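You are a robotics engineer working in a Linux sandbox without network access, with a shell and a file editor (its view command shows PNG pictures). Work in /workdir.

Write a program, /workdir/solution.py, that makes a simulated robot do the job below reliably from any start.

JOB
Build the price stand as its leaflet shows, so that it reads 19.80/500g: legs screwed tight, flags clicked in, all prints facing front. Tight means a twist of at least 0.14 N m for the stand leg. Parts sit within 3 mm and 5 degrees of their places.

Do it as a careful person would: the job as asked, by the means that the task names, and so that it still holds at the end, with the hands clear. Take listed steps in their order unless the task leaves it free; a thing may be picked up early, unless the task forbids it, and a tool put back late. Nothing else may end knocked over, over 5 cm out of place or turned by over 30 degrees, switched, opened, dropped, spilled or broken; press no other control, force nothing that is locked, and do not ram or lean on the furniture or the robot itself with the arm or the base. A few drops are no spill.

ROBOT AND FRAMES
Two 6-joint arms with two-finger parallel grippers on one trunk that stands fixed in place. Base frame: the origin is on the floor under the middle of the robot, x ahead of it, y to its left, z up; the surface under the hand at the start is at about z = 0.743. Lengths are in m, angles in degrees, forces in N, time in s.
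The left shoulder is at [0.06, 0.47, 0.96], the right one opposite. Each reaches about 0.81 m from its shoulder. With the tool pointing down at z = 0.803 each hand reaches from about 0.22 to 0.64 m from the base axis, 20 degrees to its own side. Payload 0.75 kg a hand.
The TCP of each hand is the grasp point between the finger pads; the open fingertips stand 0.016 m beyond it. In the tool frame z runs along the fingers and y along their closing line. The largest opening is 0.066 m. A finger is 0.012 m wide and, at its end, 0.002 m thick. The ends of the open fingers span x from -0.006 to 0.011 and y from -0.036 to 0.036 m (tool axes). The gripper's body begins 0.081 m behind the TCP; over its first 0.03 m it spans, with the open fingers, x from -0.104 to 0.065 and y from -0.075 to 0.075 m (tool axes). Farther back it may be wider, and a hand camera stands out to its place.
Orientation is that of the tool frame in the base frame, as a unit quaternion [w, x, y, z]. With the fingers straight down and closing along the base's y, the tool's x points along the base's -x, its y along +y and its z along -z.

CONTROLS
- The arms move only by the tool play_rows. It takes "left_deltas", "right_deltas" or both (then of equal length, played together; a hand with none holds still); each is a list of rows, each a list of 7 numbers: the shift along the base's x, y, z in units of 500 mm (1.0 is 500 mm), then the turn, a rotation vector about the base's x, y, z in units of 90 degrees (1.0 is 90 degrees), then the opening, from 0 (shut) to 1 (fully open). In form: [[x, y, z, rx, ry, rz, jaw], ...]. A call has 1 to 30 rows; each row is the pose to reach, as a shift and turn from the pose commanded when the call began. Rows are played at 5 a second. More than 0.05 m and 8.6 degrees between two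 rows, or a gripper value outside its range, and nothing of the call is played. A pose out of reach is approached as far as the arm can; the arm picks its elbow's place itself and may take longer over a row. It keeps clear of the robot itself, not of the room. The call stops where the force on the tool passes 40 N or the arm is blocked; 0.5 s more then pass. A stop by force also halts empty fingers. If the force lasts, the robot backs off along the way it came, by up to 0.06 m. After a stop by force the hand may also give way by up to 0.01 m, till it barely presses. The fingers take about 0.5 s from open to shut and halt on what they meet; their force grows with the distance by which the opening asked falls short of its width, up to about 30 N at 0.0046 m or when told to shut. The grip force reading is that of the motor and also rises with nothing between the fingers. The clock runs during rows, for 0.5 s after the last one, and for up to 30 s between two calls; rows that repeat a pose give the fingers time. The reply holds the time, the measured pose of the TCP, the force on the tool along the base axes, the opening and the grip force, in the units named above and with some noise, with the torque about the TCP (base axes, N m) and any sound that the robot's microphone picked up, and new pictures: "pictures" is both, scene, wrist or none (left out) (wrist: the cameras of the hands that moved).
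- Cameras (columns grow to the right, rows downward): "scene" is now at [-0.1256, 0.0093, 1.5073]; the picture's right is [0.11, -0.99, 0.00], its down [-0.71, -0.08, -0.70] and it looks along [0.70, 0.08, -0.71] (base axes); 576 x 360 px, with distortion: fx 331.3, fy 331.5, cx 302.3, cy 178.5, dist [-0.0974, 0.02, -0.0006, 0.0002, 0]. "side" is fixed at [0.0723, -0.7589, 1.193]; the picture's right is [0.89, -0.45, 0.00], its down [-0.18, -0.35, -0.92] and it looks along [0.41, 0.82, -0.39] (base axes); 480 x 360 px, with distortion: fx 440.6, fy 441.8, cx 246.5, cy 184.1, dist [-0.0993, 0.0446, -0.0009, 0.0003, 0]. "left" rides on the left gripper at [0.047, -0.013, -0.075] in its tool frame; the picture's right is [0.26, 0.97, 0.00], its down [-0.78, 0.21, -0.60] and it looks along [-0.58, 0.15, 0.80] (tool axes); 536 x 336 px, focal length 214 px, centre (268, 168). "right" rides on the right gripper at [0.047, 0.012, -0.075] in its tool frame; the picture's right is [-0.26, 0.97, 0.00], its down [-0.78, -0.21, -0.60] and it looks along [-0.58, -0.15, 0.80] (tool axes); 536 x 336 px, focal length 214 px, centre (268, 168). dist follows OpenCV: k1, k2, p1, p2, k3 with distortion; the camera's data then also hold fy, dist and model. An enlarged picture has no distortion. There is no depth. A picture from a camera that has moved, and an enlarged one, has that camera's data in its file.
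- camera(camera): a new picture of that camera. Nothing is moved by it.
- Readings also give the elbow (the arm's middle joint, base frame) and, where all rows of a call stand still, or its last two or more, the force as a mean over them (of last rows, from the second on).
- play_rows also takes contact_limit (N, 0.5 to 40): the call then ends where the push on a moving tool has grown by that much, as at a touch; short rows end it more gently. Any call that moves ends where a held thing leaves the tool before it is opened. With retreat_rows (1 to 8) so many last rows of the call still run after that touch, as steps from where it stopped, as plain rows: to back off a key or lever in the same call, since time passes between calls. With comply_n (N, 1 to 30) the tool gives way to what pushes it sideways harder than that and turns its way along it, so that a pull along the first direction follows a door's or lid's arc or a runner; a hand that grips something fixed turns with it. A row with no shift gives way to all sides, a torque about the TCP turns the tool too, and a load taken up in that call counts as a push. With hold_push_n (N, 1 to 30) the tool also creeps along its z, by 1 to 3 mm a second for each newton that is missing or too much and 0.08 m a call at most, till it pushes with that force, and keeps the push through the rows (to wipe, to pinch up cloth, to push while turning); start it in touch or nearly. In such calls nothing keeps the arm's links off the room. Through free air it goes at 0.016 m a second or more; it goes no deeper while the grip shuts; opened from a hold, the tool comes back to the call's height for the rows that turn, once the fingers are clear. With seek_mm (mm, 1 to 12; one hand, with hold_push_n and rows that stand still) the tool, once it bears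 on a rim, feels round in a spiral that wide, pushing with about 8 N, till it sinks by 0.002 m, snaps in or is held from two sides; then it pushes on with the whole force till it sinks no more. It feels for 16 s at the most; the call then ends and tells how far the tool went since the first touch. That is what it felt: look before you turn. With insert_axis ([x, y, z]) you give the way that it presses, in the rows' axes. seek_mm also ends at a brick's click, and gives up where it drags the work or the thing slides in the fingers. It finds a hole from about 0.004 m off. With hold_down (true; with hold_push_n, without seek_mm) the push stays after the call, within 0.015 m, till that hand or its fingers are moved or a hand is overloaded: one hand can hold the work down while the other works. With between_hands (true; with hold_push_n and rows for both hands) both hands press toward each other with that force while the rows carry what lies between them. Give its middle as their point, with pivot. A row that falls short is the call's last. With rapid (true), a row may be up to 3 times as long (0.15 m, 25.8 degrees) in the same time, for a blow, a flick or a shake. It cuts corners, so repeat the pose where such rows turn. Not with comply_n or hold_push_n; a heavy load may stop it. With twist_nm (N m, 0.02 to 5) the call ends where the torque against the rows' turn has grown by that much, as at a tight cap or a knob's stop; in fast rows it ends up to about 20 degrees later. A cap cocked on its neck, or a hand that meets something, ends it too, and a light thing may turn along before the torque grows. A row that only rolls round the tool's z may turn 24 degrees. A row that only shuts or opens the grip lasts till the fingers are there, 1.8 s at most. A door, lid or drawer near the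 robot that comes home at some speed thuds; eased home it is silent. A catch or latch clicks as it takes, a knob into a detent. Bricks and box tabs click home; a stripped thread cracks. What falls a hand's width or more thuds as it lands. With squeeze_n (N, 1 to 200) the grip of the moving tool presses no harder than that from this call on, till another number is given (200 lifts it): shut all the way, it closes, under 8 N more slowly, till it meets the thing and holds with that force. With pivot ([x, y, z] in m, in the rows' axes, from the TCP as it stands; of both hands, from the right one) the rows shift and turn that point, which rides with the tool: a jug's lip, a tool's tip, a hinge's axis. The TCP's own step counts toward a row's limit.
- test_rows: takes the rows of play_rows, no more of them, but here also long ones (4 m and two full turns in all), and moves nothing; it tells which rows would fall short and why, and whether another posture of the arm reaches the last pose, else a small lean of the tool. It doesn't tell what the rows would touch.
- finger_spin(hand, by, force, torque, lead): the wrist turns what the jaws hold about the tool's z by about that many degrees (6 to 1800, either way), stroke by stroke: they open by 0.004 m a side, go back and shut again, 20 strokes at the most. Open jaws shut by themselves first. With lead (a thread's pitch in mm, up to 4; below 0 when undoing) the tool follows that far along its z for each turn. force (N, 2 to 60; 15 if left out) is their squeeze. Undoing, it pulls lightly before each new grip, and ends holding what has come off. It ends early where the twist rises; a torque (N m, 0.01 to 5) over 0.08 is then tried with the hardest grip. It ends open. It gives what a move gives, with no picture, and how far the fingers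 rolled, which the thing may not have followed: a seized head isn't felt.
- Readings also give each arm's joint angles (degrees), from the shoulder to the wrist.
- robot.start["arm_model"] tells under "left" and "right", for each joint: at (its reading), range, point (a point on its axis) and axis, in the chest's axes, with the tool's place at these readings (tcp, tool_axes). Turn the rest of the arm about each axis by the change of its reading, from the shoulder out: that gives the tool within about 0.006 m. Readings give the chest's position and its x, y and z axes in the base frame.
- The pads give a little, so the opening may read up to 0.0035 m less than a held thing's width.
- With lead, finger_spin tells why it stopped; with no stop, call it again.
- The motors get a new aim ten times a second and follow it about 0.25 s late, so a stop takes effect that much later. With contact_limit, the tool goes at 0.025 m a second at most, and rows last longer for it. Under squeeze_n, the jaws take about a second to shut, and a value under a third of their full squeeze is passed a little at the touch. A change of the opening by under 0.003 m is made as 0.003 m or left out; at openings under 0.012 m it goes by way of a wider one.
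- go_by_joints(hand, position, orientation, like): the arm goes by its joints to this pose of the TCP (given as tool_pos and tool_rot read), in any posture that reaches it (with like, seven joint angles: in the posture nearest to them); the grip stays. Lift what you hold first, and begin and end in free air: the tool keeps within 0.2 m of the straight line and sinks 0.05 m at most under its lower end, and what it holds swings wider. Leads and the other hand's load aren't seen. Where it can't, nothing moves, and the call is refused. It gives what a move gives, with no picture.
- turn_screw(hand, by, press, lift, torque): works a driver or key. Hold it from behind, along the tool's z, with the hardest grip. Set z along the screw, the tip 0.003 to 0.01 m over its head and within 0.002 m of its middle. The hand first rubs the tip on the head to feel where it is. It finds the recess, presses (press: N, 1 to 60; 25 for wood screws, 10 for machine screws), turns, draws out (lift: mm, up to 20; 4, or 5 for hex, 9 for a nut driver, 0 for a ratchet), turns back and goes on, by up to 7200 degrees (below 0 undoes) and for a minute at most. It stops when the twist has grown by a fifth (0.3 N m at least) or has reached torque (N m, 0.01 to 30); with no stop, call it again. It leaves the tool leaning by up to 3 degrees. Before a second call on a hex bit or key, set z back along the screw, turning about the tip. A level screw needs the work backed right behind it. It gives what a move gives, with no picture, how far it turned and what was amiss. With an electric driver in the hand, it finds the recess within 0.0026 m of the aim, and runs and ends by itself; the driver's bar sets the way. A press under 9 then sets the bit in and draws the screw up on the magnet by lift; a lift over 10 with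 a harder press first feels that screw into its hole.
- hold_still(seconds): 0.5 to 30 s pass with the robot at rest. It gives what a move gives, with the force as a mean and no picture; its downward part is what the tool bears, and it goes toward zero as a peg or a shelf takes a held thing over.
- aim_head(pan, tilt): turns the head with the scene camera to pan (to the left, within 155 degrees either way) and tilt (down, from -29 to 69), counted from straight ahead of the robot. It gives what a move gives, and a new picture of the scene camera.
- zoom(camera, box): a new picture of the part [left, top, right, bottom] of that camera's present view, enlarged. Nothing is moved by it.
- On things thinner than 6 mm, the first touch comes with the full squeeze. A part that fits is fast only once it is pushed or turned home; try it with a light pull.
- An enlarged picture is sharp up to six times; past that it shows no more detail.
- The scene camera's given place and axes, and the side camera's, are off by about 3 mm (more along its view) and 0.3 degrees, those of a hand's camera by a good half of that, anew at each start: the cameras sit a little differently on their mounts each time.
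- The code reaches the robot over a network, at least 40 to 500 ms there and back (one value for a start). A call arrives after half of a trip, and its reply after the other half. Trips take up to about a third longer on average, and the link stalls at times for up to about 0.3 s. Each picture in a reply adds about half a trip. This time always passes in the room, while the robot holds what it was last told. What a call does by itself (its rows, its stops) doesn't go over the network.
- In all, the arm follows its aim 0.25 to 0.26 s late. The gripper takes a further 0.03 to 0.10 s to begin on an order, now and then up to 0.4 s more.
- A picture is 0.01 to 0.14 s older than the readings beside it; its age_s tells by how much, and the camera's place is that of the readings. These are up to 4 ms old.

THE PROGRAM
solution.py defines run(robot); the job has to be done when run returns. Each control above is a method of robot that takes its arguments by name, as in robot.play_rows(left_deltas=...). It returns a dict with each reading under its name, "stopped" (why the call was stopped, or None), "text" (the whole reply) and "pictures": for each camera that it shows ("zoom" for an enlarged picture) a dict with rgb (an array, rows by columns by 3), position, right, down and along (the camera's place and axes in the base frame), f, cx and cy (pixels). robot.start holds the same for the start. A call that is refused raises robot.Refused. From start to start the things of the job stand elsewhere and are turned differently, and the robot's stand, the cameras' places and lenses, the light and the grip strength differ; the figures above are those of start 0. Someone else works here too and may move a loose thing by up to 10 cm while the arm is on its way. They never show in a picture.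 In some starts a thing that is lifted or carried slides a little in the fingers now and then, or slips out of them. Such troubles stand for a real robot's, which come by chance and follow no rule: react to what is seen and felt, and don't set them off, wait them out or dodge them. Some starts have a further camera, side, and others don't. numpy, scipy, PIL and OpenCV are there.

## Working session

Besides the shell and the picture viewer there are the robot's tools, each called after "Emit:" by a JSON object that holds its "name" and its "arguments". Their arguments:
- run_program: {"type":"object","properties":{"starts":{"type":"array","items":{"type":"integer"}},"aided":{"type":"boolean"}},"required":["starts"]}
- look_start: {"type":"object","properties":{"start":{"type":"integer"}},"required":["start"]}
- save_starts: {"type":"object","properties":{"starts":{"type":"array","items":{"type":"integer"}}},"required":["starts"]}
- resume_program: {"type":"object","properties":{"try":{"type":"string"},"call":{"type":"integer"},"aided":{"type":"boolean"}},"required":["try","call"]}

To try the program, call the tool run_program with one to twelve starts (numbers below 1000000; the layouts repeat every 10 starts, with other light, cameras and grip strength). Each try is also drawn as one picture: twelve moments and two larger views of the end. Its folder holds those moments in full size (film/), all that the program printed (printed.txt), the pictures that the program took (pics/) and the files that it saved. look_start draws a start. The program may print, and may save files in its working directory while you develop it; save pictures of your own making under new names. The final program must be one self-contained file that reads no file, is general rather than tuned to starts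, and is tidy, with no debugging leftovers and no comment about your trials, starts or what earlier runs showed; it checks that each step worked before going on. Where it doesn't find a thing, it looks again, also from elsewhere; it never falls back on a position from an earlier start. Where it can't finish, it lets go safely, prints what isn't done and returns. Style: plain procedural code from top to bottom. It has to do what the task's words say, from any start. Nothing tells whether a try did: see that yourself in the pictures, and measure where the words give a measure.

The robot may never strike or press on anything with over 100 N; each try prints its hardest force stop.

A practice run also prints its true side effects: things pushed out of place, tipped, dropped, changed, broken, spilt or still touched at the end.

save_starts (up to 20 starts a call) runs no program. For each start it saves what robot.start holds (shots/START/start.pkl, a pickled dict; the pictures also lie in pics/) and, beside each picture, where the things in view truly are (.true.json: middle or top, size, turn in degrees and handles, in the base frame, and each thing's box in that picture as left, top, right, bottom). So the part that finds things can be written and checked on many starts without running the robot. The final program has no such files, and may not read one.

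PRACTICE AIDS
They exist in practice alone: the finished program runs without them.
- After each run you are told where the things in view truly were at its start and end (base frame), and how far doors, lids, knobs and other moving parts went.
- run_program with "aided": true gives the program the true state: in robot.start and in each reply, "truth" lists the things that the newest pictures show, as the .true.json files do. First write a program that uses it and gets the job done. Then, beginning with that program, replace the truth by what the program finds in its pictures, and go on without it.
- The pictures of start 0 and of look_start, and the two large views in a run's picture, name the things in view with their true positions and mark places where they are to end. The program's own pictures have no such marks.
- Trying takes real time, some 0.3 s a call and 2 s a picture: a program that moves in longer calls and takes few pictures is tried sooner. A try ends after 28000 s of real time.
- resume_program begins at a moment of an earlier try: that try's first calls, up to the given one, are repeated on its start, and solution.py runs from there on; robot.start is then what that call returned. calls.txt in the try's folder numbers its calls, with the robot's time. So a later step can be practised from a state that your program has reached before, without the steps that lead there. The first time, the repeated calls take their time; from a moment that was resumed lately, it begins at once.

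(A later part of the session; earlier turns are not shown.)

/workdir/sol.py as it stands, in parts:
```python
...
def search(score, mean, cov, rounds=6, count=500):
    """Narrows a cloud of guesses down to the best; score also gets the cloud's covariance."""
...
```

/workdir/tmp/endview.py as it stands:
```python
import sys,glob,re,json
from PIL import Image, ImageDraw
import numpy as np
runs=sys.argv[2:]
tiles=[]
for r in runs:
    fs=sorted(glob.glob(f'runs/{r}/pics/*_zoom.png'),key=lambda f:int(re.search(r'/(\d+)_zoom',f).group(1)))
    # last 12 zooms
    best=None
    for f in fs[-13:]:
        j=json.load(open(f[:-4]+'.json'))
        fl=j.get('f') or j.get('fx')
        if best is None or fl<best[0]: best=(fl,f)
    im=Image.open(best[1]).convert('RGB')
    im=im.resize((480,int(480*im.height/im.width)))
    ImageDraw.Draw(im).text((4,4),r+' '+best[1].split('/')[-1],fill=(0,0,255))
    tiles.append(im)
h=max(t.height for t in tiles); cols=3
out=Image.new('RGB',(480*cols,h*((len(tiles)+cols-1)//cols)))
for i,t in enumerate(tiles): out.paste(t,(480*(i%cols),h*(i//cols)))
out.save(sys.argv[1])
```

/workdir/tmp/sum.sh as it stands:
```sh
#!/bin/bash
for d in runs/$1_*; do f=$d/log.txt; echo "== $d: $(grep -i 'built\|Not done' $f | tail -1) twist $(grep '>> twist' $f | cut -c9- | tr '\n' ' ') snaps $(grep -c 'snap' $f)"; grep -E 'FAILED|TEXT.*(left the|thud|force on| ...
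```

Emit:
{"name": "run_program", "arguments": {"starts": [264,274,252,255,256,257,260,268]}}

```text
start 264: the program ran to its end; ended at 1682 s after 1022 calls; force stops 0; side effects: none; picture: runs/052_start264/film.png
truly, at the start (base frame, m): tile rail middle [0.535, 0.09, 0.768], turned -90.0 degrees; yuan tile middle [0.446, -0.072, 0.779], turned 141.0 degrees; number one tile middle [0.486, 0.245, 0.779], turned 69.0 degrees; number nine tile middle [0.603, -0.225, 0.761], turned -165.0 degrees; point tile middle [0.571, -0.135, 0.78], turned -90.0 degrees; number eight tile middle [0.371, 0.37, 0.771], turned -50.0 degrees; number zero tile middle [0.376, -0.051, 0.779], turned -173.0 degrees; weight tile middle [0.455, 0.315, 0.78], turned -90.0 degrees; red name card middle [0.595, 0.09, 0.814], turned -90.0 degrees; stand leg middle [0.355, 0.245, 0.782], turned -90.0 degrees; stand leg middle [0.373, -0.084, 0.763], turned -20.0 degrees; orange star flag middle [0.33, 0.15, 0.832], turned -90.0 degrees; green round flag middle [0.33, 0.03, 0.831], turned -90.0 degrees; number five tile middle [0.339, -0.135, 0.78], turned -90.0 degrees; number three tile middle [0.397, 0.315, 0.78], turned -90.0 degrees; clear divider middle [0.39, -0.26, 0.79], turned 0.0 degrees
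truly, at the end (base frame, m): tile rail middle [0.43, 0.089, 0.83], turned -91.0 degrees; yuan tile middle [0.422, 0.19, 0.861], turned -91.0 degrees; number one tile middle [0.422, 0.157, 0.861], turned -91.0 degrees; number nine tile middle [0.422, 0.123, 0.861], turned -91.0 degrees; point tile middle [0.421, 0.096, 0.861], turned -91.0 degrees; number eight tile middle [0.421, 0.069, 0.861], turned -91.0 degrees; number zero tile middle [0.42, 0.035, 0.861], turned -91.0 degrees; weight tile middle [0.42, -0.006, 0.861], turned -91.0 degrees; red name card middle [0.441, 0.089, 0.895], turned -91.0 degrees; stand leg middle [0.431, 0.169, 0.795], turned 56.0 degrees; stand leg middle [0.429, 0.009, 0.795], turned -62.0 degrees; orange star flag middle [0.432, 0.225, 0.913], turned -91.0 degrees; green round flag middle [0.428, -0.047, 0.911], turned -90.0 degrees; purple price tag middle [0.335, -0.45, 0.768], turned -90.0 degrees; clear divider middle [0.39, -0.374, 0.79], turned 0.0 degrees; green price tag middle [0.383, -0.45, 0.768], turned -90.0 degrees

start 274: the program ran to its end; ended at 1882 s after 962 calls; force stops 0; side effects: none; picture: runs/052_start274/film.png
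truly, at the start (base frame, m): tile rail middle [0.535, 0.09, 0.768], turned -90.0 degrees; yuan tile middle [0.446, -0.072, 0.779], turned 141.0 degrees; number one tile middle [0.486, 0.245, 0.779], turned 69.0 degrees; number nine tile middle [0.603, -0.225, 0.761], turned -165.0 degrees; point tile middle [0.571, -0.135, 0.78], turned -90.0 degrees; number eight tile middle [0.371, 0.37, 0.771], turned -50.0 degrees; number zero tile middle [0.376, -0.051, 0.779], turned -173.0 degrees; weight tile middle [0.455, 0.315, 0.78], turned -90.0 degrees; red name card middle [0.595, 0.09, 0.814], turned -90.0 degrees; stand leg middle [0.355, 0.245, 0.782], turned -90.0 degrees; stand leg middle [0.373, -0.084, 0.763], turned -20.0 degrees; orange star flag middle [0.33, 0.15, 0.832], turned -90.0 degrees; green round flag middle [0.33, 0.03, 0.831], turned -90.0 degrees; number five tile middle [0.339, -0.135, 0.78], turned -90.0 degrees; clear divider middle [0.39, -0.26, 0.79], turned 0.0 degrees; number three tile middle [0.397, 0.315, 0.78], turned -90.0 degrees
truly, at the end (base frame, m): tile rail middle [0.428, 0.091, 0.83], turned -91.0 degrees; yuan tile middle [0.421, 0.192, 0.861], turned -91.0 degrees; number one tile middle [0.421, 0.158, 0.861], turned -91.0 degrees; number nine tile middle [0.42, 0.125, 0.861], turned -91.0 degrees; point tile middle [0.419, 0.098, 0.861], turned -91.0 degrees; number eight tile middle [0.419, 0.071, 0.861], turned -91.0 degrees; number zero tile middle [0.419, 0.036, 0.861], turned -91.0 degrees; weight tile middle [0.417, -0.005, 0.861], turned -91.0 degrees; red name card middle [0.439, 0.09, 0.895], turned -91.0 degrees; stand leg middle [0.43, 0.171, 0.795], turned -26.0 degrees; stand leg middle [0.427, 0.011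, 0.795], turned -84.0 degrees; orange star flag middle [0.431, 0.226, 0.913], turned -91.0 degrees; green round flag middle [0.426, -0.045, 0.911], turned -91.0 degrees; purple price tag middle [0.335, -0.45, 0.768], turned -90.0 degrees; clear divider middle [0.39, -0.374, 0.79], turned 0.0 degrees; clear divider middle [0.39, -0.336, 0.79], turned 0.0 degrees

start 252: the program ran to its end; ended at 1263 s after 872 calls; force stops 0; side effects: none; picture: runs/052_start252/film.png
truly, at the start (base frame, m): tile rail middle [0.535, 0.04, 0.768], turned -90.0 degrees; yuan tile middle [0.403, -0.245, 0.771], turned 63.0 degrees; number one tile middle [0.583, 0.203, 0.779], turned -119.0 degrees; number nine tile middle [0.417, -0.125, 0.779], turned -20.0 degrees; point tile middle [0.571, -0.185, 0.78], turned -90.0 degrees; number eight tile middle [0.279, -0.034, 0.768], turned 90.0 degrees; number zero tile middle [0.473, -0.24, 0.771], turned -164.0 degrees; weight tile middle [0.455, 0.265, 0.78], turned -90.0 degrees; red name card middle [0.595, 0.04, 0.814], turned -90.0 degrees; stand leg middle [0.329, 0.177, 0.762], turned -153.0 degrees; stand leg middle [0.344, -0.127, 0.762], turned -84.0 degrees; orange star flag middle [0.33, 0.1, 0.832], turned -90.0 degrees; green round flag middle [0.33, -0.02, 0.831], turned -90.0 degrees; number five tile middle [0.339, -0.185, 0.78], turned -90.0 degrees; clear divider middle [0.39, -0.31, 0.79], turned 0.0 degrees; clear divider middle [0.39, -0.348, 0.79], turned 0.0 degrees
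truly, at the end (base frame, m): tile rail middle [0.43, 0.039, 0.83], turned -90.0 degrees; yuan tile middle [0.422, 0.141, 0.861], turned -90.0 degrees; number one tile middle [0.422, 0.108, 0.861], turned -91.0 degrees; number nine tile middle [0.422, 0.074, 0.861], turned -90.0 degrees; point tile middle [0.421, 0.047, 0.861], turned -91.0 degrees; number eight tile middle [0.421, 0.019, 0.861], turned -90.0 degrees; number zero tile middle [0.421, -0.014, 0.861], turned -90.0 degrees; weight tile middle [0.42, -0.055, 0.861], turned -91.0 degrees; red name card middle [0.441, 0.04, 0.895], turned -91.0 degrees; stand leg middle [0.431, 0.12, 0.795], turned 26.0 degrees; stand leg middle [0.43, -0.04, 0.795], turned -63.0 degrees; orange star flag middle [0.431, 0.175, 0.913], turned -90.0 degrees; green round flag middle [0.429, -0.097, 0.911], turned -91.0 degrees; clear divider middle [0.39, -0.424, 0.79], turned 0.0 degrees; clear divider middle [0.39, -0.386, 0.79], turned 0.0 degrees; purple price tag middle [0.335, -0.5, 0.768], turned -90.0 degrees

start 255: the program ran to its end; ended at 1354 s after 1039 calls; force stops 0; side effects: none; picture: runs/052_start255/film.png
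truly, at the start (base frame, m): tile rail middle [0.535, -0.11, 0.768], turned -90.0 degrees; yuan tile middle [0.504, -0.387, 0.771], turned -22.0 degrees; number one tile middle [0.578, 0.021, 0.779], turned 71.0 degrees; number nine tile middle [0.4, -0.419, 0.76], turned 14.0 degrees; point tile middle [0.571, -0.335, 0.78], turned -90.0 degrees; number eight tile middle [0.434, 0.053, 0.779], turned -72.0 degrees; number zero tile middle [0.431, -0.256, 0.779], turned 119.0 degrees; weight tile middle [0.455, 0.115, 0.78], turned -90.0 degrees; red name card middle [0.595, -0.11, 0.814], turned -90.0 degrees; stand leg middle [0.353, 0.032, 0.762], turned 161.0 degrees; stand leg middle [0.355, -0.265, 0.782], turned -90.0 degrees; orange star flag middle [0.33, -0.05, 0.832], turned -90.0 degrees; green round flag middle [0.33, -0.17, 0.831], turned -90.0 degrees; clear divider middle [0.39, -0.46, 0.79], turned 0.0 degrees; number three tile middle [0.397, 0.115, 0.78], turned -90.0 degrees; clear divider middle [0.39, -0.498, 0.79], turned 0.0 degrees
truly, at the end (base frame, m): tile rail middle [0.427, -0.11, 0.83], turned -89.0 degrees; yuan tile middle [0.417, -0.008, 0.861], turned -89.0 degrees; number one tile middle [0.418, -0.042, 0.861], turned -89.0 degrees; number nine tile middle [0.418, -0.076, 0.861], turned -89.0 degrees; point tile middle [0.418, -0.103, 0.861], turned -89.0 degrees; number eight tile middle [0.419, -0.13, 0.861], turned -89.0 degrees; number zero tile middle [0.419, -0.164, 0.861], turned -89.0 degrees; weight tile middle [0.42, -0.205, 0.861], turned -89.0 degrees; red name card middle [0.438, -0.109, 0.895], turned -89.0 degrees; stand leg middle [0.427, -0.03, 0.795], turned -62.0 degrees; stand leg middle [0.429,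 -0.19, 0.795], turned 24.0 degrees; orange star flag middle [0.426, 0.026, 0.913], turned -90.0 degrees; green round flag middle [0.429, -0.246, 0.911], turned -90.0 degrees; clear divider middle [0.39, -0.46, 0.79], turned 0.0 degrees; number five tile middle [0.339, -0.335, 0.78], turned -90.0 degrees; clear divider middle [0.39, -0.498, 0.79], turned 0.0 degrees

start 256: the program ran to its end; ended at 1454 s after 1078 calls; force stops 0; side effects: none; picture: runs/052_start256/film.png
truly, at the start (base frame, m): tile rail middle [0.535, -0.01, 0.768], turned -90.0 degrees; yuan tile middle [0.311, -0.184, 0.779], turned 46.0 degrees; number one tile middle [0.604, 0.117, 0.779], turned -179.0 degrees; number nine tile middle [0.328, -0.117, 0.779], turned -4.0 degrees; point tile middle [0.571, -0.235, 0.78], turned -90.0 degrees; number eight tile middle [0.298, 0.256, 0.771], turned 52.0 degrees; number zero tile middle [0.63, -0.329, 0.745], turned 5.0 degrees; weight tile middle [0.455, 0.215, 0.78], turned -90.0 degrees; red name card middle [0.595, -0.01, 0.814], turned -90.0 degrees; stand leg middle [0.366, 0.143, 0.762], turned -135.0 degrees; stand leg middle [0.355, -0.165, 0.782], turned -90.0 degrees; orange star flag middle [0.33, 0.05, 0.832], turned -90.0 degrees; green round flag middle [0.33, -0.07, 0.831], turned -90.0 degrees; number three tile middle [0.397, 0.215, 0.78], turned -90.0 degrees; number five tile middle [0.339, -0.235, 0.78], turned -90.0 degrees; stand foot middle [0.43, -0.01, 0.763], turned -90.0 degrees
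truly, at the end (base frame, m): tile rail middle [0.43, -0.012, 0.83], turned -91.0 degrees; yuan tile middle [0.422, 0.091, 0.861], turned -90.0 degrees; number one tile middle [0.421, 0.057, 0.861], turned -91.0 degrees; number nine tile middle [0.421, 0.023, 0.861], turned -91.0 degrees; point tile middle [0.421, -0.004, 0.861], turned -91.0 degrees; number eight tile middle [0.42, -0.032, 0.861], turned -90.0 degrees; number zero tile middle [0.42, -0.066, 0.861], turned -91.0 degrees; weight tile middle [0.42, -0.106, 0.861], turned -91.0 degrees; red name card middle [0.441, -0.011, 0.895], turned -91.0 degrees; stand leg middle [0.43, 0.069, 0.795], turned 49.0 degrees; stand leg middle [0.429, -0.091, 0.795], turned 172.0 degrees; orange star flag middle [0.431, 0.124, 0.913], turned -91.0 degrees; green round flag middle [0.428, -0.148, 0.911], turned -90.0 degrees; clear divider middle [0.39, -0.436, 0.79], turned 0.0 degrees; clear divider middle [0.39, -0.398, 0.79], turned 0.0 degrees; clear divider middle [0.39, -0.474, 0.79], turned 0.0 degrees

start 257: the program ran to its end; ended at 1281 s after 873 calls; force stops 0; side effects: none; picture: runs/052_start257/film.png
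truly, at the start (base frame, m): tile rail middle [0.561, -0.051, 0.769], turned -91.0 degrees; yuan tile middle [0.475, -0.328, 0.771], turned 34.0 degrees; number one tile middle [0.612, 0.135, 0.78], turned 32.0 degrees; number nine tile middle [0.348, -0.069, 0.779], turned 88.0 degrees; point tile middle [0.621, -0.265, 0.781], turned -90.0 degrees; number eight tile middle [0.5, 0.132, 0.779], turned -10.0 degrees; number zero tile middle [0.588, -0.336, 0.771], turned 17.0 degrees; weight tile middle [0.505, 0.185, 0.78], turned -90.0 degrees; red name card middle [0.645, -0.04, 0.815], turned -90.0 degrees; stand leg middle [0.393, 0.122, 0.762], turned 94.0 degrees; stand leg middle [0.405, -0.195, 0.783], turned -90.0 degrees; orange star flag middle [0.38, 0.02, 0.833], turned -90.0 degrees; green round flag middle [0.38, -0.1, 0.831], turned -90.0 degrees; number three tile middle [0.447, 0.185, 0.78], turned -90.0 degrees; number five tile middle [0.389, -0.265, 0.78], turned -90.0 degrees; stand foot middle [0.48, -0.04, 0.763], turned -90.0 degrees
truly, at the end (base frame, m): tile rail middle [0.475, -0.035, 0.83], turned -89.0 degrees; yuan tile middle [0.464, 0.066, 0.861], turned -89.0 degrees; number one tile middle [0.464, 0.032, 0.861], turned -89.0 degrees; number nine tile middle [0.465, -0.002, 0.861], turned -88.0 degrees; point tile middle [0.466, -0.028, 0.861], turned -89.0 degrees; number eight tile middle [0.467, -0.056, 0.861], turned -89.0 degrees; number zero tile middle [0.468, -0.089, 0.861], turned -89.0 degrees; weight tile middle [0.469, -0.13, 0.861], turned -89.0 degrees; red name card middle [0.486, -0.035, 0.895], turned -89.0 degrees; stand leg middle [0.474, 0.044, 0.795], turned 113.0 degrees; stand leg middle [0.477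, -0.116, 0.795], turned -55.0 degrees; orange star flag middle [0.472, 0.101, 0.913], turned -89.0 degrees; green round flag middle [0.478, -0.171, 0.911], turned -89.0 degrees; clear divider middle [0.44, -0.41, 0.79], turned 0.0 degrees; clear divider middle [0.44, -0.448, 0.79], turned 0.0 degrees; clear divider middle [0.44, -0.486, 0.79], turned 0.0 degrees

start 260: the program ran to its end; ended at 1305 s after 988 calls; force stops 0; side effects: none; picture: runs/052_start260/film.png
truly, at the start (base frame, m): tile rail middle [0.535, -0.01, 0.768], turned -90.0 degrees; yuan tile middle [0.656, -0.183, 0.748], turned -71.0 degrees; number one tile middle [0.309, -0.016, 0.779], turned 176.0 degrees; number nine tile middle [0.382, -0.298, 0.771], turned -136.0 degrees; point tile middle [0.571, -0.235, 0.78], turned -90.0 degrees; number eight tile middle [0.599, 0.136, 0.779], turned -174.0 degrees; number zero tile middle [0.625, -0.064, 0.771], turned -108.0 degrees; weight tile middle [0.455, 0.215, 0.78], turned -90.0 degrees; red name card middle [0.595, -0.01, 0.814], turned -90.0 degrees; stand leg middle [0.354, 0.127, 0.762], turned -173.0 degrees; stand leg middle [0.355, -0.165, 0.782], turned -90.0 degrees; orange star flag middle [0.33, 0.05, 0.832], turned -90.0 degrees; green round flag middle [0.33, -0.07, 0.831], turned -90.0 degrees; number five tile middle [0.339, -0.235, 0.78], turned -90.0 degrees; clear divider middle [0.39, -0.36, 0.79], turned 0.0 degrees; clear divider middle [0.39, -0.398, 0.79], turned 0.0 degrees
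truly, at the end (base frame, m): tile rail middle [0.431, -0.01, 0.83], turned -90.0 degrees; yuan tile middle [0.422, 0.093, 0.861], turned -90.0 degrees; number one tile middle [0.421, 0.059, 0.861], turned -90.0 degrees; number nine tile middle [0.422, 0.025, 0.861], turned -90.0 degrees; point tile middle [0.422, -0.002, 0.861], turned -90.0 degrees; number eight tile middle [0.422, -0.029, 0.861], turned -91.0 degrees; number zero tile middle [0.422, -0.063, 0.861], turned -90.0 degrees; weight tile middle [0.422, -0.105, 0.861], turned -90.0 degrees; red name card middle [0.442, -0.009, 0.895], turned -90.0 degrees; stand leg middle [0.431, 0.07, 0.795], turned 151.0 degrees; stand leg middle [0.431, -0.09, 0.795], turned 23.0 degrees; orange star flag middle [0.431, 0.126, 0.913], turned -90.0 degrees; green round flag middle [0.431, -0.146, 0.911], turned -90.0 degrees; clear divider middle [0.39, -0.436, 0.79], turned 0.0 degrees; clear divider middle [0.39, -0.398, 0.79], turned 0.0 degrees; clear divider middle [0.39, -0.474, 0.79], turned 0.0 degrees

start 268: the program ran to its end; ended at 2107 s after 1351 calls; force stops 0; side effects: none; picture: runs/052_start268/film.png
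truly, at the start (base frame, m): tile rail middle [0.582, 0.061, 0.768], turned 91.0 degrees; yuan tile middle [0.491, -0.185, 0.771], turned 48.0 degrees; number one tile middle [0.607, 0.268, 0.779], turned 5.0 degrees; number nine tile middle [0.417, 0.006, 0.779], turned 101.0 degrees; point tile middle [0.621, -0.135, 0.78], turned -90.0 degrees; number eight tile middle [0.348, 0.299, 0.779], turned 85.0 degrees; number zero tile middle [0.566, -0.208, 0.757], turned -120.0 degrees; weight tile middle [0.505, 0.315, 0.78], turned -90.0 degrees; red name card middle [0.645, 0.09, 0.814], turned -90.0 degrees; stand leg middle [0.404, 0.262, 0.762], turned -72.0 degrees; stand leg middle [0.405, -0.065, 0.782], turned -90.0 degrees; orange star flag middle [0.38, 0.15, 0.832], turned -90.0 degrees; green round flag middle [0.38, 0.03, 0.831], turned -90.0 degrees; number five tile middle [0.389, -0.135, 0.78], turned -90.0 degrees; number three tile middle [0.447, 0.315, 0.78], turned -90.0 degrees; clear divider middle [0.44, -0.26, 0.79], turned 0.0 degrees
truly, at the end (base frame, m): tile rail middle [0.475, 0.086, 0.83], turned -93.0 degrees; yuan tile middle [0.472, 0.188, 0.861], turned -93.0 degrees; number one tile middle [0.47, 0.154, 0.861], turned -93.0 degrees; number nine tile middle [0.468, 0.121, 0.861], turned -93.0 degrees; point tile middle [0.467, 0.094, 0.861], turned -93.0 degrees; number eight tile middle [0.465, 0.067, 0.861], turned -93.0 degrees; number zero tile middle [0.463, 0.032, 0.861], turned -93.0 degrees; weight tile middle [0.461, -0.008, 0.861], turned -93.0 degrees; red name card middle [0.486, 0.085, 0.895], turned -93.0 degrees; stand leg middle [0.48, 0.166, 0.795], turned 139.0 degrees; stand leg middle [0.471, 0.006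, 0.795], turned -122.0 degrees; orange star flag middle [0.483, 0.222, 0.913], turned -93.0 degrees; green round flag middle [0.468, -0.05, 0.911], turned -92.0 degrees; purple price tag middle [0.385, -0.45, 0.768], turned -90.0 degrees; clear divider middle [0.44, -0.374, 0.79], turned 0.0 degrees; clear divider middle [0.44, -0.336, 0.79], turned 0.0 degrees
```

```bash
cd /workdir; tmp/sum.sh 052; grep -h "way_out ->" runs/052_*/log.txt | grep -v "\[0. 0. 0.\]"; python3 tmp/endview.py tmp/end.png $(ls runs | grep ^052)
```

```text
== runs/052_start252: >> 872 The price stand is built. twist  0.27  0.25  snaps 2
## 165 t=291 clear_way leg 0 right leg
== runs/052_start255: >> 1039 The price stand is built. twist  0.26  0.31  snaps 2
## 39 t=56 clear_way leg 1 left leg
   TEXT 374 stopped in row 5 (right hand): the held thing left the tool; the commanded pose is now the measured one
  TRAVEL FAILED right [-29.5  -6.5 132.5 125.8 125.6  22.8]
### 374 t=589 lose rail
== runs/052_start256: >> 1078 The price stand is built. twist  0.31  0.27  snaps 2
### 352 t=566 lose tile30 3
## 526 t=756 clear_way tile30 6 eight
## 526 t=756 clear_way tile30 6 eight
### 788 t=1113 lose tile30 5
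== runs/052_start257: >> 873 The price stand is built. twist  0.25  0.29  snaps 1
== runs/052_start260: >> 988 The price stand is built. twist  0.28  0.31  snaps 2
## 646 t=900 clear_way tile30 7 zero
== runs/052_start264: >> 1022 The price stand is built. twist  0.31  0.29  snaps 2
## 149 t=308 clear_way leg 0 right leg
## 181 t=355 clear_way leg 0 right leg
== runs/052_start268: >> 1351 The price stand is built. twist  0.28  0.18  0.14  0.04  0.00  0.00  0.00  0.11  0.31  snaps 2
== runs/052_start274: >> 962 The price stand is built. twist  0.31  0.28  snaps 1
## 153 t=362 clear_way leg 0 right leg
## 187 t=426 clear_way leg 0 right leg
## 369 way_out -> [0. 8. 1.] cpu 0
```

View /workdir/tmp/end.png

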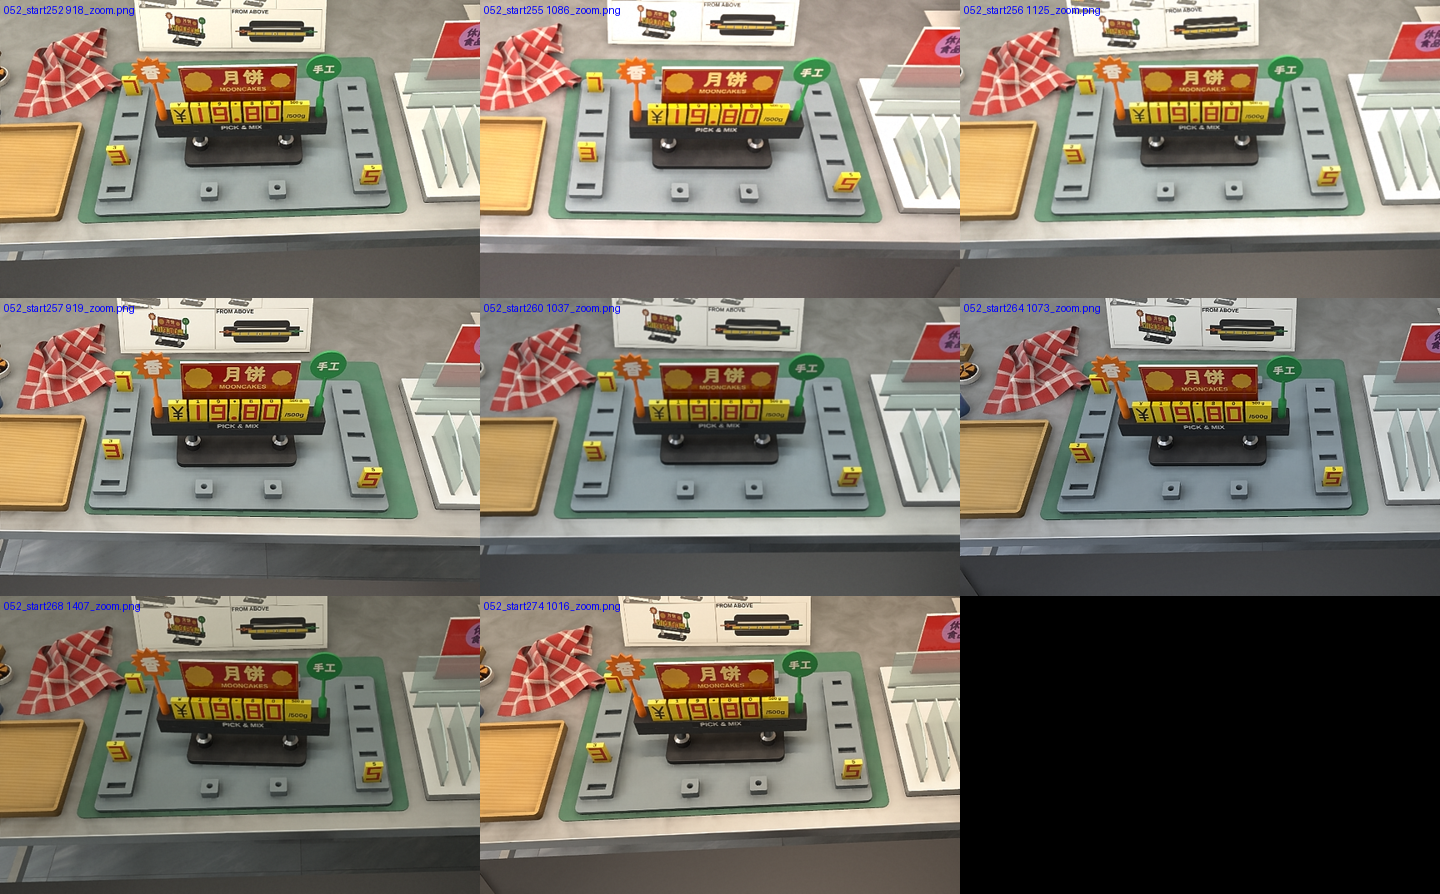

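```bash
cd /workdir; grep -n "fit rail" runs/052_start255/log.txt; awk '/fit rail/{f=1} f{print; n++} n>48{exit}' runs/052_start255/log.txt | grep -v "  look" | cut -c1-210
```

```text
392:# 356 t=566 fit rail
# 356 t=566 fit rail
## 356 t=566 plan rail [-27.2  -0.9  62.    0.    0.    0.8]
## 356 plan -> {hand=right tool=[ 76.9  -4.2  34.9 123.1 119.9  29.8] width=38 cost=3.38 target=[-27.2  -0.9  62.    0.    0.    0.8] final=True} cpu 0
## 356 t=566 grip rail {hand=right tool=[ 76.9  -4.2  34.9 123.1 119.9  29.8] width=38 cost=3.38 target=[-27.2  -0.9  62.    0.    0.    0.8] final=True} <function carry_out.<locals>.<lambda> at 0x7fc1da4165c0>
  move 358 right 25 miss [ 0.6 -1.1 -0.1] open 46.9  trim [0. 0. 0.] 
  move 363 right 5 miss [-0.1 -0.5  0.1] open 46.9  trim [-0.3  0.7  0.1] 
  move 366 right 3 miss [ 0.1 -1.1 -0.3] open 46.9  trim [-0.1  0.6  0.2] 
## 369 grip -> True cpu 1
## 369 t=581 way_out rail
## 369 way_out -> [0. 8. 1.] cpu 0
  move 370 right 3 miss [ 2.8 -2.1  2.7] open 40.0 [ 91.    6.3   4.7  -0.1 -17.9  -3. ] inhand [ -1.2  -0.   35.9 122.  122.   10.7] trim [-0.1  0.6  0.2] 
  move 371 right 6 miss [-1.1 -2.4 -5.1] open 40.0 [ 84.9   6.8  30.2  -0.5 -17.3  -2.8] inhand [ -1.2  -0.   35.9 122.  122.   10.7] trim [-1.9  1.5 -1.4] 
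## 373 t=586 plan rail [-27.2  -0.9  62.    0.    0.    0.7]
## 373 plan -> {hand=right tool=[ 74.    2.   64.3 122.9 120.2  28.9] width=38 cost=3.09 target=[-27.2  -0.9  62.    0.    0.    0.7] final=True} cpu 0
## 373 t=586 put rail foot [ 0.  0. 62.  0.  0.  0.] 13.00
   TEXT 374 stopped in row 5 (right hand): the held thing left the tool; the commanded pose is now the measured one
  move 374 right 8 miss [ 79.3   3.7 -17.1] open 0.0 [56.4  2.1 78.7 -0.3 -6.4 -0.9] inhand [  -0.9   -4.9   37.7 -126.5 -124.7  -22.8] trim [0. 0. 0.] STOPPED
  TRAVEL FAILED right [-29.5  -6.5 132.5 125.8 125.6  22.8]
### 374 t=589 lose rail
## 374 put -> False cpu 0
## 374 t=589 survey
  move 376 right 14 miss [-0.4 -1.6 -0.1] open 0.0  trim [0. 0. 0.] 
### 382 t=594 adopt {kind=rail rest=lying mark=1.83}
## 382 survey -> None cpu 1
## 382 t=594 plan rail [-27.2  -0.9  62.    0.    0.    0.7]
## 382 plan -> {hand=right tool=[  72.9    3.3   37.2 -114.5  119.9   -0.9] width=38 cost=3.10 target=[-27.2  -0.9  62.    0.    0.    0.7] final=True} cpu 0
## 382 t=594 grip rail {hand=right tool=[  72.9    3.3   37.2 -114.5  119.9   -0.9] width=38 cost=3.10 target=[-27.2  -0.9  62.    0.    0.    0.7] final=True} <function carry_out.<locals>.<lambda> at 0x7fc1da4
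  move 383 right 13 miss [-3.1 -0.8  1.4] open 46.6  trim [0. 0. 0.] 
  move 388 right 6 miss [ 0.9 -0.3  2.5] open 46.6  trim [ 1.9  0.3 -0.9] 
  move 391 right 3 miss [-0.2 -0.2  1.2] open 46.6  trim [ 0.2  0.1 -1.9] 
```

```bash
cd /workdir; awk '/PROGRESS left leg/{f=1} /PROGRESS right leg/{exit} f' runs/052_start268/log.txt | grep -E "wind|>>|TEXT|fit|FAILED" | cut -c1-170 | head -70
```

```text
# 216 t=389 fit right leg
# 248 fit -> True cpu 2
# 248 t=430 wind leg 1 -80.00 {width=18}
>> stroke 259 9 False open 16.8 [np.float64(0.3), np.float64(5.7)]
>> stroke 266 9 False open 16.4 [np.float64(0.3), np.float64(5.3)]
>> stroke 273 9 False open 16.4 [np.float64(0.3), np.float64(5.0)]
>> stroke 280 9 False open 16.4 [np.float64(0.3), np.float64(4.7)]
>> stroke 287 9 False open 16.8 [np.float64(0.3), np.float64(4.5)]
>> stroke 294 9 False open 16.4 [np.float64(0.3), np.float64(4.2)]
>> stroke 301 9 False open 16.4 [np.float64(0.3), np.float64(3.9)]
>> stroke 308 9 False open 16.4 [np.float64(0.3), np.float64(3.7)]
>> stroke 315 9 False open 16.8 [np.float64(0.3), np.float64(3.6)]
>> stroke 322 9 False open 16.4 [np.float64(0.3), np.float64(3.2)]
>> stroke 329 9 False open 16.4 [np.float64(0.3), np.float64(2.9)]
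>> stroke 336 9 False open 16.4 [np.float64(0.3), np.float64(2.7)]
>> stroke 343 9 False open 16.8 [np.float64(0.3), np.float64(2.5)]
>> stroke 350 9 False open 16.4 [np.float64(0.3), np.float64(2.4)]
>> stroke 357 9 False open 16.4 [np.float64(0.3), np.float64(2.1)]
# 360 wind -> 0 cpu 5
# 360 t=638 wind leg 1 -80.00 {width=28}
>> stroke 371 25 False open 24.8 [np.float64(0.3), np.float64(1.7)]
>> stroke 378 25 False open 26.8 [np.float64(0.3), np.float64(1.3)]
>> stroke 385 25 False open 26.0 [np.float64(0.3), np.float64(1.1)]
>> stroke 392 25 False open 25.2 [np.float64(0.3), np.float64(1.0)]
>> stroke 399 25 False open 26.8 [np.float64(0.3), np.float64(0.8)]
>> stroke 406 25 False open 25.2 [np.float64(0.3), np.float64(0.5)]
   TEXT 413 stopped in row 22 (left hand): the torque grew by the amount asked; the commanded pose is now the measured one
>> stroke 413 25 True open 26.8 [np.float64(0.3), np.float64(0.2)]
>> twist 0.18
# 433 wind -> 0.18 cpu 4
# 433 t=816 wind leg 1 -80.00 {width=28}
   TEXT 444 stopped in row 3 (left hand): the torque grew by the amount asked; the commanded pose is now the measured one
>> stroke 444 25 True open 26.8 [np.float64(0.3), np.float64(0.2)]
>> twist 0.14
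# 464 wind -> 0.14 cpu 1
# 464 t=856 fit right leg
# 464 fit -> True cpu 0
# 464 t=856 wind leg 1 -80.00 {width=18}
   TEXT 476 stopped in row 3 (right hand): the torque grew by the amount asked; the commanded pose is now the measured one
>> stroke 476 9 True open 16.4 [np.float64(0.2), np.float64(0.3)]
>> twist 0.04
   TEXT 501 stopped in row 2 (right hand): the torque grew by the amount asked; the commanded pose is now the measured one
>> stroke 501 9 True open 16.8 [np.float64(0.2), np.float64(0.5)]
>> twist 0.00
   TEXT 526 stopped in row 3 (right hand): the torque grew by the amount asked; the commanded pose is now the measured one
>> stroke 526 9 True open 16.8 [np.float64(0.2), np.float64(1.0)]
>> twist 0.00
   TEXT 551 stopped in row 3 (right hand): the torque grew by the amount asked; the commanded pose is now the measured one
>> stroke 551 9 True open 16.8 [np.float64(0.2), np.float64(0.9)]
>> twist 0.00
>> stroke 576 9 False open 16.8 [np.float64(0.2), np.float64(1.0)]
   TEXT 583 stopped in row 2 (right hand): the torque grew by the amount asked; the commanded pose is now the measured one
>> stroke 583 9 True open 16.4 [np.float64(0.2), np.float64(0.6)]
>> twist 0.11
# 603 wind -> 0.11 cpu 4
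# 603 t=1030 wind leg 1 -80.00 {width=28}
   TEXT 614 stopped in row 5 (right hand): the torque grew by the amount asked; the commanded pose is now the measured one
>> stroke 614 26 True open 24.8 [np.float64(0.2), np.float64(0.4)]
>> twist 0.31
# 622 wind -> 0.31 cpu 1
```

```bash
cd /workdir; cat > tmp/r14.py <<'E'
import glob,re,numpy as np
from scipy.spatial.transform import Rotation as Ro
rows=[]
for f in sorted(glob.glob('runs/0[2-5]*/log.txt')):
    if int(f[5:8])<26: continue
    L=open(f).read().split('\n')
    for i,l in enumerate(L):
        m=re.search(r'grip rail \{hand=(\w+) tool=\[([^\]]*)\]',l)
        if not m: continue
        t=np.array(m.group(2).split(),float); R=Ro.from_rotvec(np.radians(t[3:])).as_matrix()
        ok=None; opens=[]; lost=False; z=[]
        for k in L[i+1:i+200]:
            if 'grip ->' in k and ok is None: ok='True' in k; continue
            if ok is False: break
            if ok:
                mm=re.search(r'move .* open ([\d.]+) \[.*inhand \[([^\]]*)\]',k)
                if mm: opens.append(float(mm.group(1))); z.append(float(mm.group(2).split()[2]))
                if 'lose rail' in k: lost=True; break
                if 'let_go' in k: break
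        if ok: rows.append((f[5:17],m.group(1),round(abs(np.degrees(np.arcsin(R[2,1])))),round(np.degrees(np.arccos(-R[2,2]))),t[2],opens[:3],z[:1]+z[-1:],lost))
import collections
c=collections.Counter((r[2]//5*5,r[-1]) for r in rows); print(sorted(c.items()))
for r in rows:
    if r[2]>4 or r[-1]: print(r)
print([r[5][:1] for r in rows if r[2]<=4][:40])
E
python3 tmp/r14.py
```

```text
[((0, False), 9), ((0, True), 1), ((5, False), 4), ((10, False), 2), ((15, False), 52), ((15, True), 2)]
('026_start130', 'right', 16, 26, np.float64(34.5), [39.5, 39.5, 39.5], [35.5, 37.2], False)
('026_start131', 'right', 16, 35, np.float64(33.5), [39.9, 39.9, 39.9], [33.5, 35.1], False)
('026_start132', 'left', 17, 27, np.float64(34.7), [39.4, 39.4, 39.4], [36.3, 39.5], False)
('026_start133', 'right', 16, 26, np.float64(34.6), [39.2, 39.2, 39.2], [35.7, 38.6], False)
('026_start134', 'left', 18, 20, np.float64(35.7), [39.6, 39.6, 39.6], [38.1, 39.2], False)
('026_start135', 'right', 18, 21, np.float64(35.3), [39.8, 39.8, 39.8], [35.8, 37.7], False)
('026_start136', 'right', 17, 27, np.float64(33.8), [39.4, 39.4, 39.4], [36.2, 37.9], False)
('026_start138', 'left', 16, 35, np.float64(33.4), [39.9, 38.8, 38.8], [34.0, 37.9], False)
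('027_start137', 'right', 8, 32, np.float64(35.7), [39.7, 39.7, 39.7], [34.0, 34.4], False)
('027_start139', 'left', 18, 21, np.float64(35.2), [39.8, 39.8, 39.8], [36.9, 39.4], False)
('027_start140', 'right', 16, 26, np.float64(34.6), [39.3, 39.3, 39.3], [34.9, 37.7], False)
('027_start141', 'right', 15, 34, np.float64(32.9), [39.2, 39.2, 39.2], [33.9, 32.3], False)
('027_start142', 'left', 17, 27, np.float64(34.7), [38.4, 38.4, 38.4], [34.8, 30.7], False)
('027_start143', 'right', 16, 26, np.float64(34.4), [40.3, 40.3, 40.3], [33.6, 32.0], False)
('027_start146', 'right', 17, 27, np.float64(34.3), [38.9, 38.9, 38.9], [34.2, 31.6], False)
('028_start144', 'left', 18, 20, np.float64(35.5), [39.4, 39.4, 39.4], [36.9, 38.6], False)
('028_start145', 'right', 18, 21, np.float64(34.9), [39.3, 38.4, 38.4], [36.2, 39.4], False)
('028_start149', 'left', 18, 20, np.float64(35.6), [39.4, 39.4, 39.4], [35.4, 38.7], False)
('028_start150', 'right', 16, 26, np.float64(34.3), [39.7, 39.7, 39.7], [34.7, 37.0], False)
('028_start153', 'right', 17, 27, np.float64(34.3), [39.6, 39.6, 39.6], [35.0, 37.3], False)
('028_start156', 'right', 18, 27, np.float64(34.2), [39.0, 38.9, 38.9], [36.6, 39.2], False)
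('028_start158', 'left', 15, 34, np.float64(33.3), [38.9, 38.9, 38.9], [32.7, 31.0], False)
('028_start168', 'left', 15, 34, np.float64(33.3), [39.4, 39.1, 39.1], [34.2, 37.1], False)
('033_start161', 'right', 18, 27, np.float64(34.7), [39.0, 39.0, 39.0], [34.9, 39.2], False)
('033_start162', 'left', 17, 26, np.float64(34.5), [38.3, 38.3, 38.3], [35.2, 40.2], False)
('033_start163', 'right', 16, 26, np.float64(34.3), [40.0, 40.0, 40.0], [36.1, 38.6], False)
('033_start164', 'left', 18, 21, np.float64(36.5), [39.4, 39.4, 39.4], [35.3, 38.4], False)
('033_start165', 'right', 18, 21, np.float64(34.3), [39.0, 39.0, 39.0], [36.1, 38.7], False)
('033_start166', 'right', 17, 27, np.float64(34.6), [0.0], [34.7, 34.7], True)
('033_start166', 'right', 17, 27, np.float64(35.0), [39.4, 38.3, 38.3], [35.1, 39.9], False)
('033_start169', 'left', 18, 20, np.float64(35.5), [39.8, 39.8, 39.8], [37.4, 39.5], False)
('033_start178', 'left', 16, 35, np.float64(35.7), [39.8, 39.8, 39.8], [34.9, 36.2], False)
('037_start167', 'right', 8, 31, np.float64(35.7), [39.8, 39.8, 39.8], [34.1, 33.7], False)
('037_start170', 'right', 17, 26, np.float64(34.5), [39.9, 39.9, 39.8], [32.8, 32.7], False)
('037_start171', 'right', 18, 27, np.float64(34.6), [39.0, 39.0, 39.0], [35.8, 39.3], False)
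('037_start173', 'right', 16, 26, np.float64(34.5), [39.8, 39.8, 39.8], [34.6, 36.9], False)
('037_start175', 'right', 18, 21, np.float64(35.7), [40.3, 40.3, 40.3], [36.0, 38.3], False)
('037_start176', 'right', 18, 27, np.float64(35.1), [39.1, 39.1, 39.1], [35.0, 38.7], False)
('037_start188', 'left', 16, 35, np.float64(33.3), [39.9, 39.6, 39.6], [33.3, 35.5], False)
('037_start198', 'left', 15, 34, np.float64(33.3), [38.4, 38.0, 38.0], [34.0, 38.9], False)
('044_start218', 'left', 16, 35, np.float64(33.1), [39.9, 39.9, 39.9], [32.5, 33.7], False)
('044_start219', 'left', 17, 20, np.float64(36.1), [39.2, 39.2, 39.2], [36.6, 34.1], False)
('045_start220', 'right', 17, 26, np.float64(34.2), [39.0, 39.0, 39.0], [36.1, 39.6], False)
('045_start221', 'right', 14, 34, np.float64(33.3), [40.1, 40.1, 40.1], [34.2, 35.7], False)
('045_start223', 'right', 18, 27, np.float64(34.2), [39.4, 39.1, 39.1], [37.0, 38.7], False)
('045_start225', 'right', 18, 21, np.float64(35.8), [39.5, 39.5, 39.5], [36.8, 38.1], False)
('045_start228', 'left', 16, 35, np.float64(33.4), [38.9, 38.9, 38.9], [33.7, 31.7], False)
('045_start229', 'left', 18, 20, np.float64(35.7), [38.7, 38.7, 38.5], [37.0, 40.6], False)
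('045_start238', 'left', 16, 35, np.float64(33.3), [38.5, 38.5, 38.5], [33.4, 31.1], False)
('045_start238', 'left', 0, 10, np.float64(36.3), [37.4, 0.0], [35.8, 36.3], True)
('045_start239', 'left', 18, 21, np.float64(35.7), [39.1, 39.1, 38.9], [35.9, 39.3], False)
('051_start254', 'left', 7, 8, np.float64(105.2), [37.4, 37.4, 37.4], [36.7, 37.0], False)
('052_start252', 'left', 18, 27, np.float64(34.7), [39.5, 39.5, 39.5], [35.2, 38.1], False)
('052_start255', 'right', 18, 20, np.float64(34.9), [40.0, 40.0, 0.0], [35.9, 37.7], True)
('052_start255', 'right', 10, 14, np.float64(37.2), [39.6, 39.6, 39.6], [36.0, 36.5], False)
('052_start256', 'right', 17, 27, np.float64(34.5), [40.1, 40.1, 40.1], [34.3, 32.0], False)
('052_start257', 'right', 8, 32, np.float64(35.5), [39.7, 39.7, 39.7], [32.2, 32.9], False)
('052_start260', 'right', 17, 27, np.float64(34.6), [39.7, 39.7, 39.7], [34.8, 37.7], False)
('052_start264', 'left', 18, 21, np.float64(35.7), [38.8, 38.8, 38.8], [36.2, 40.0], False)
('052_start268', 'left', 15, 34, np.float64(33.3), [39.2, 39.2, 39.2], [33.8, 35.9], False)
('052_start274', 'left', 18, 21, np.float64(35.8), [39.4, 39.4, 39.4], [35.1, 37.7], False)
[[37.2], [37.6], [37.4], [37.5], [37.5], [37.2], [37.4], [37.4], [37.4], [37.6]]
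```

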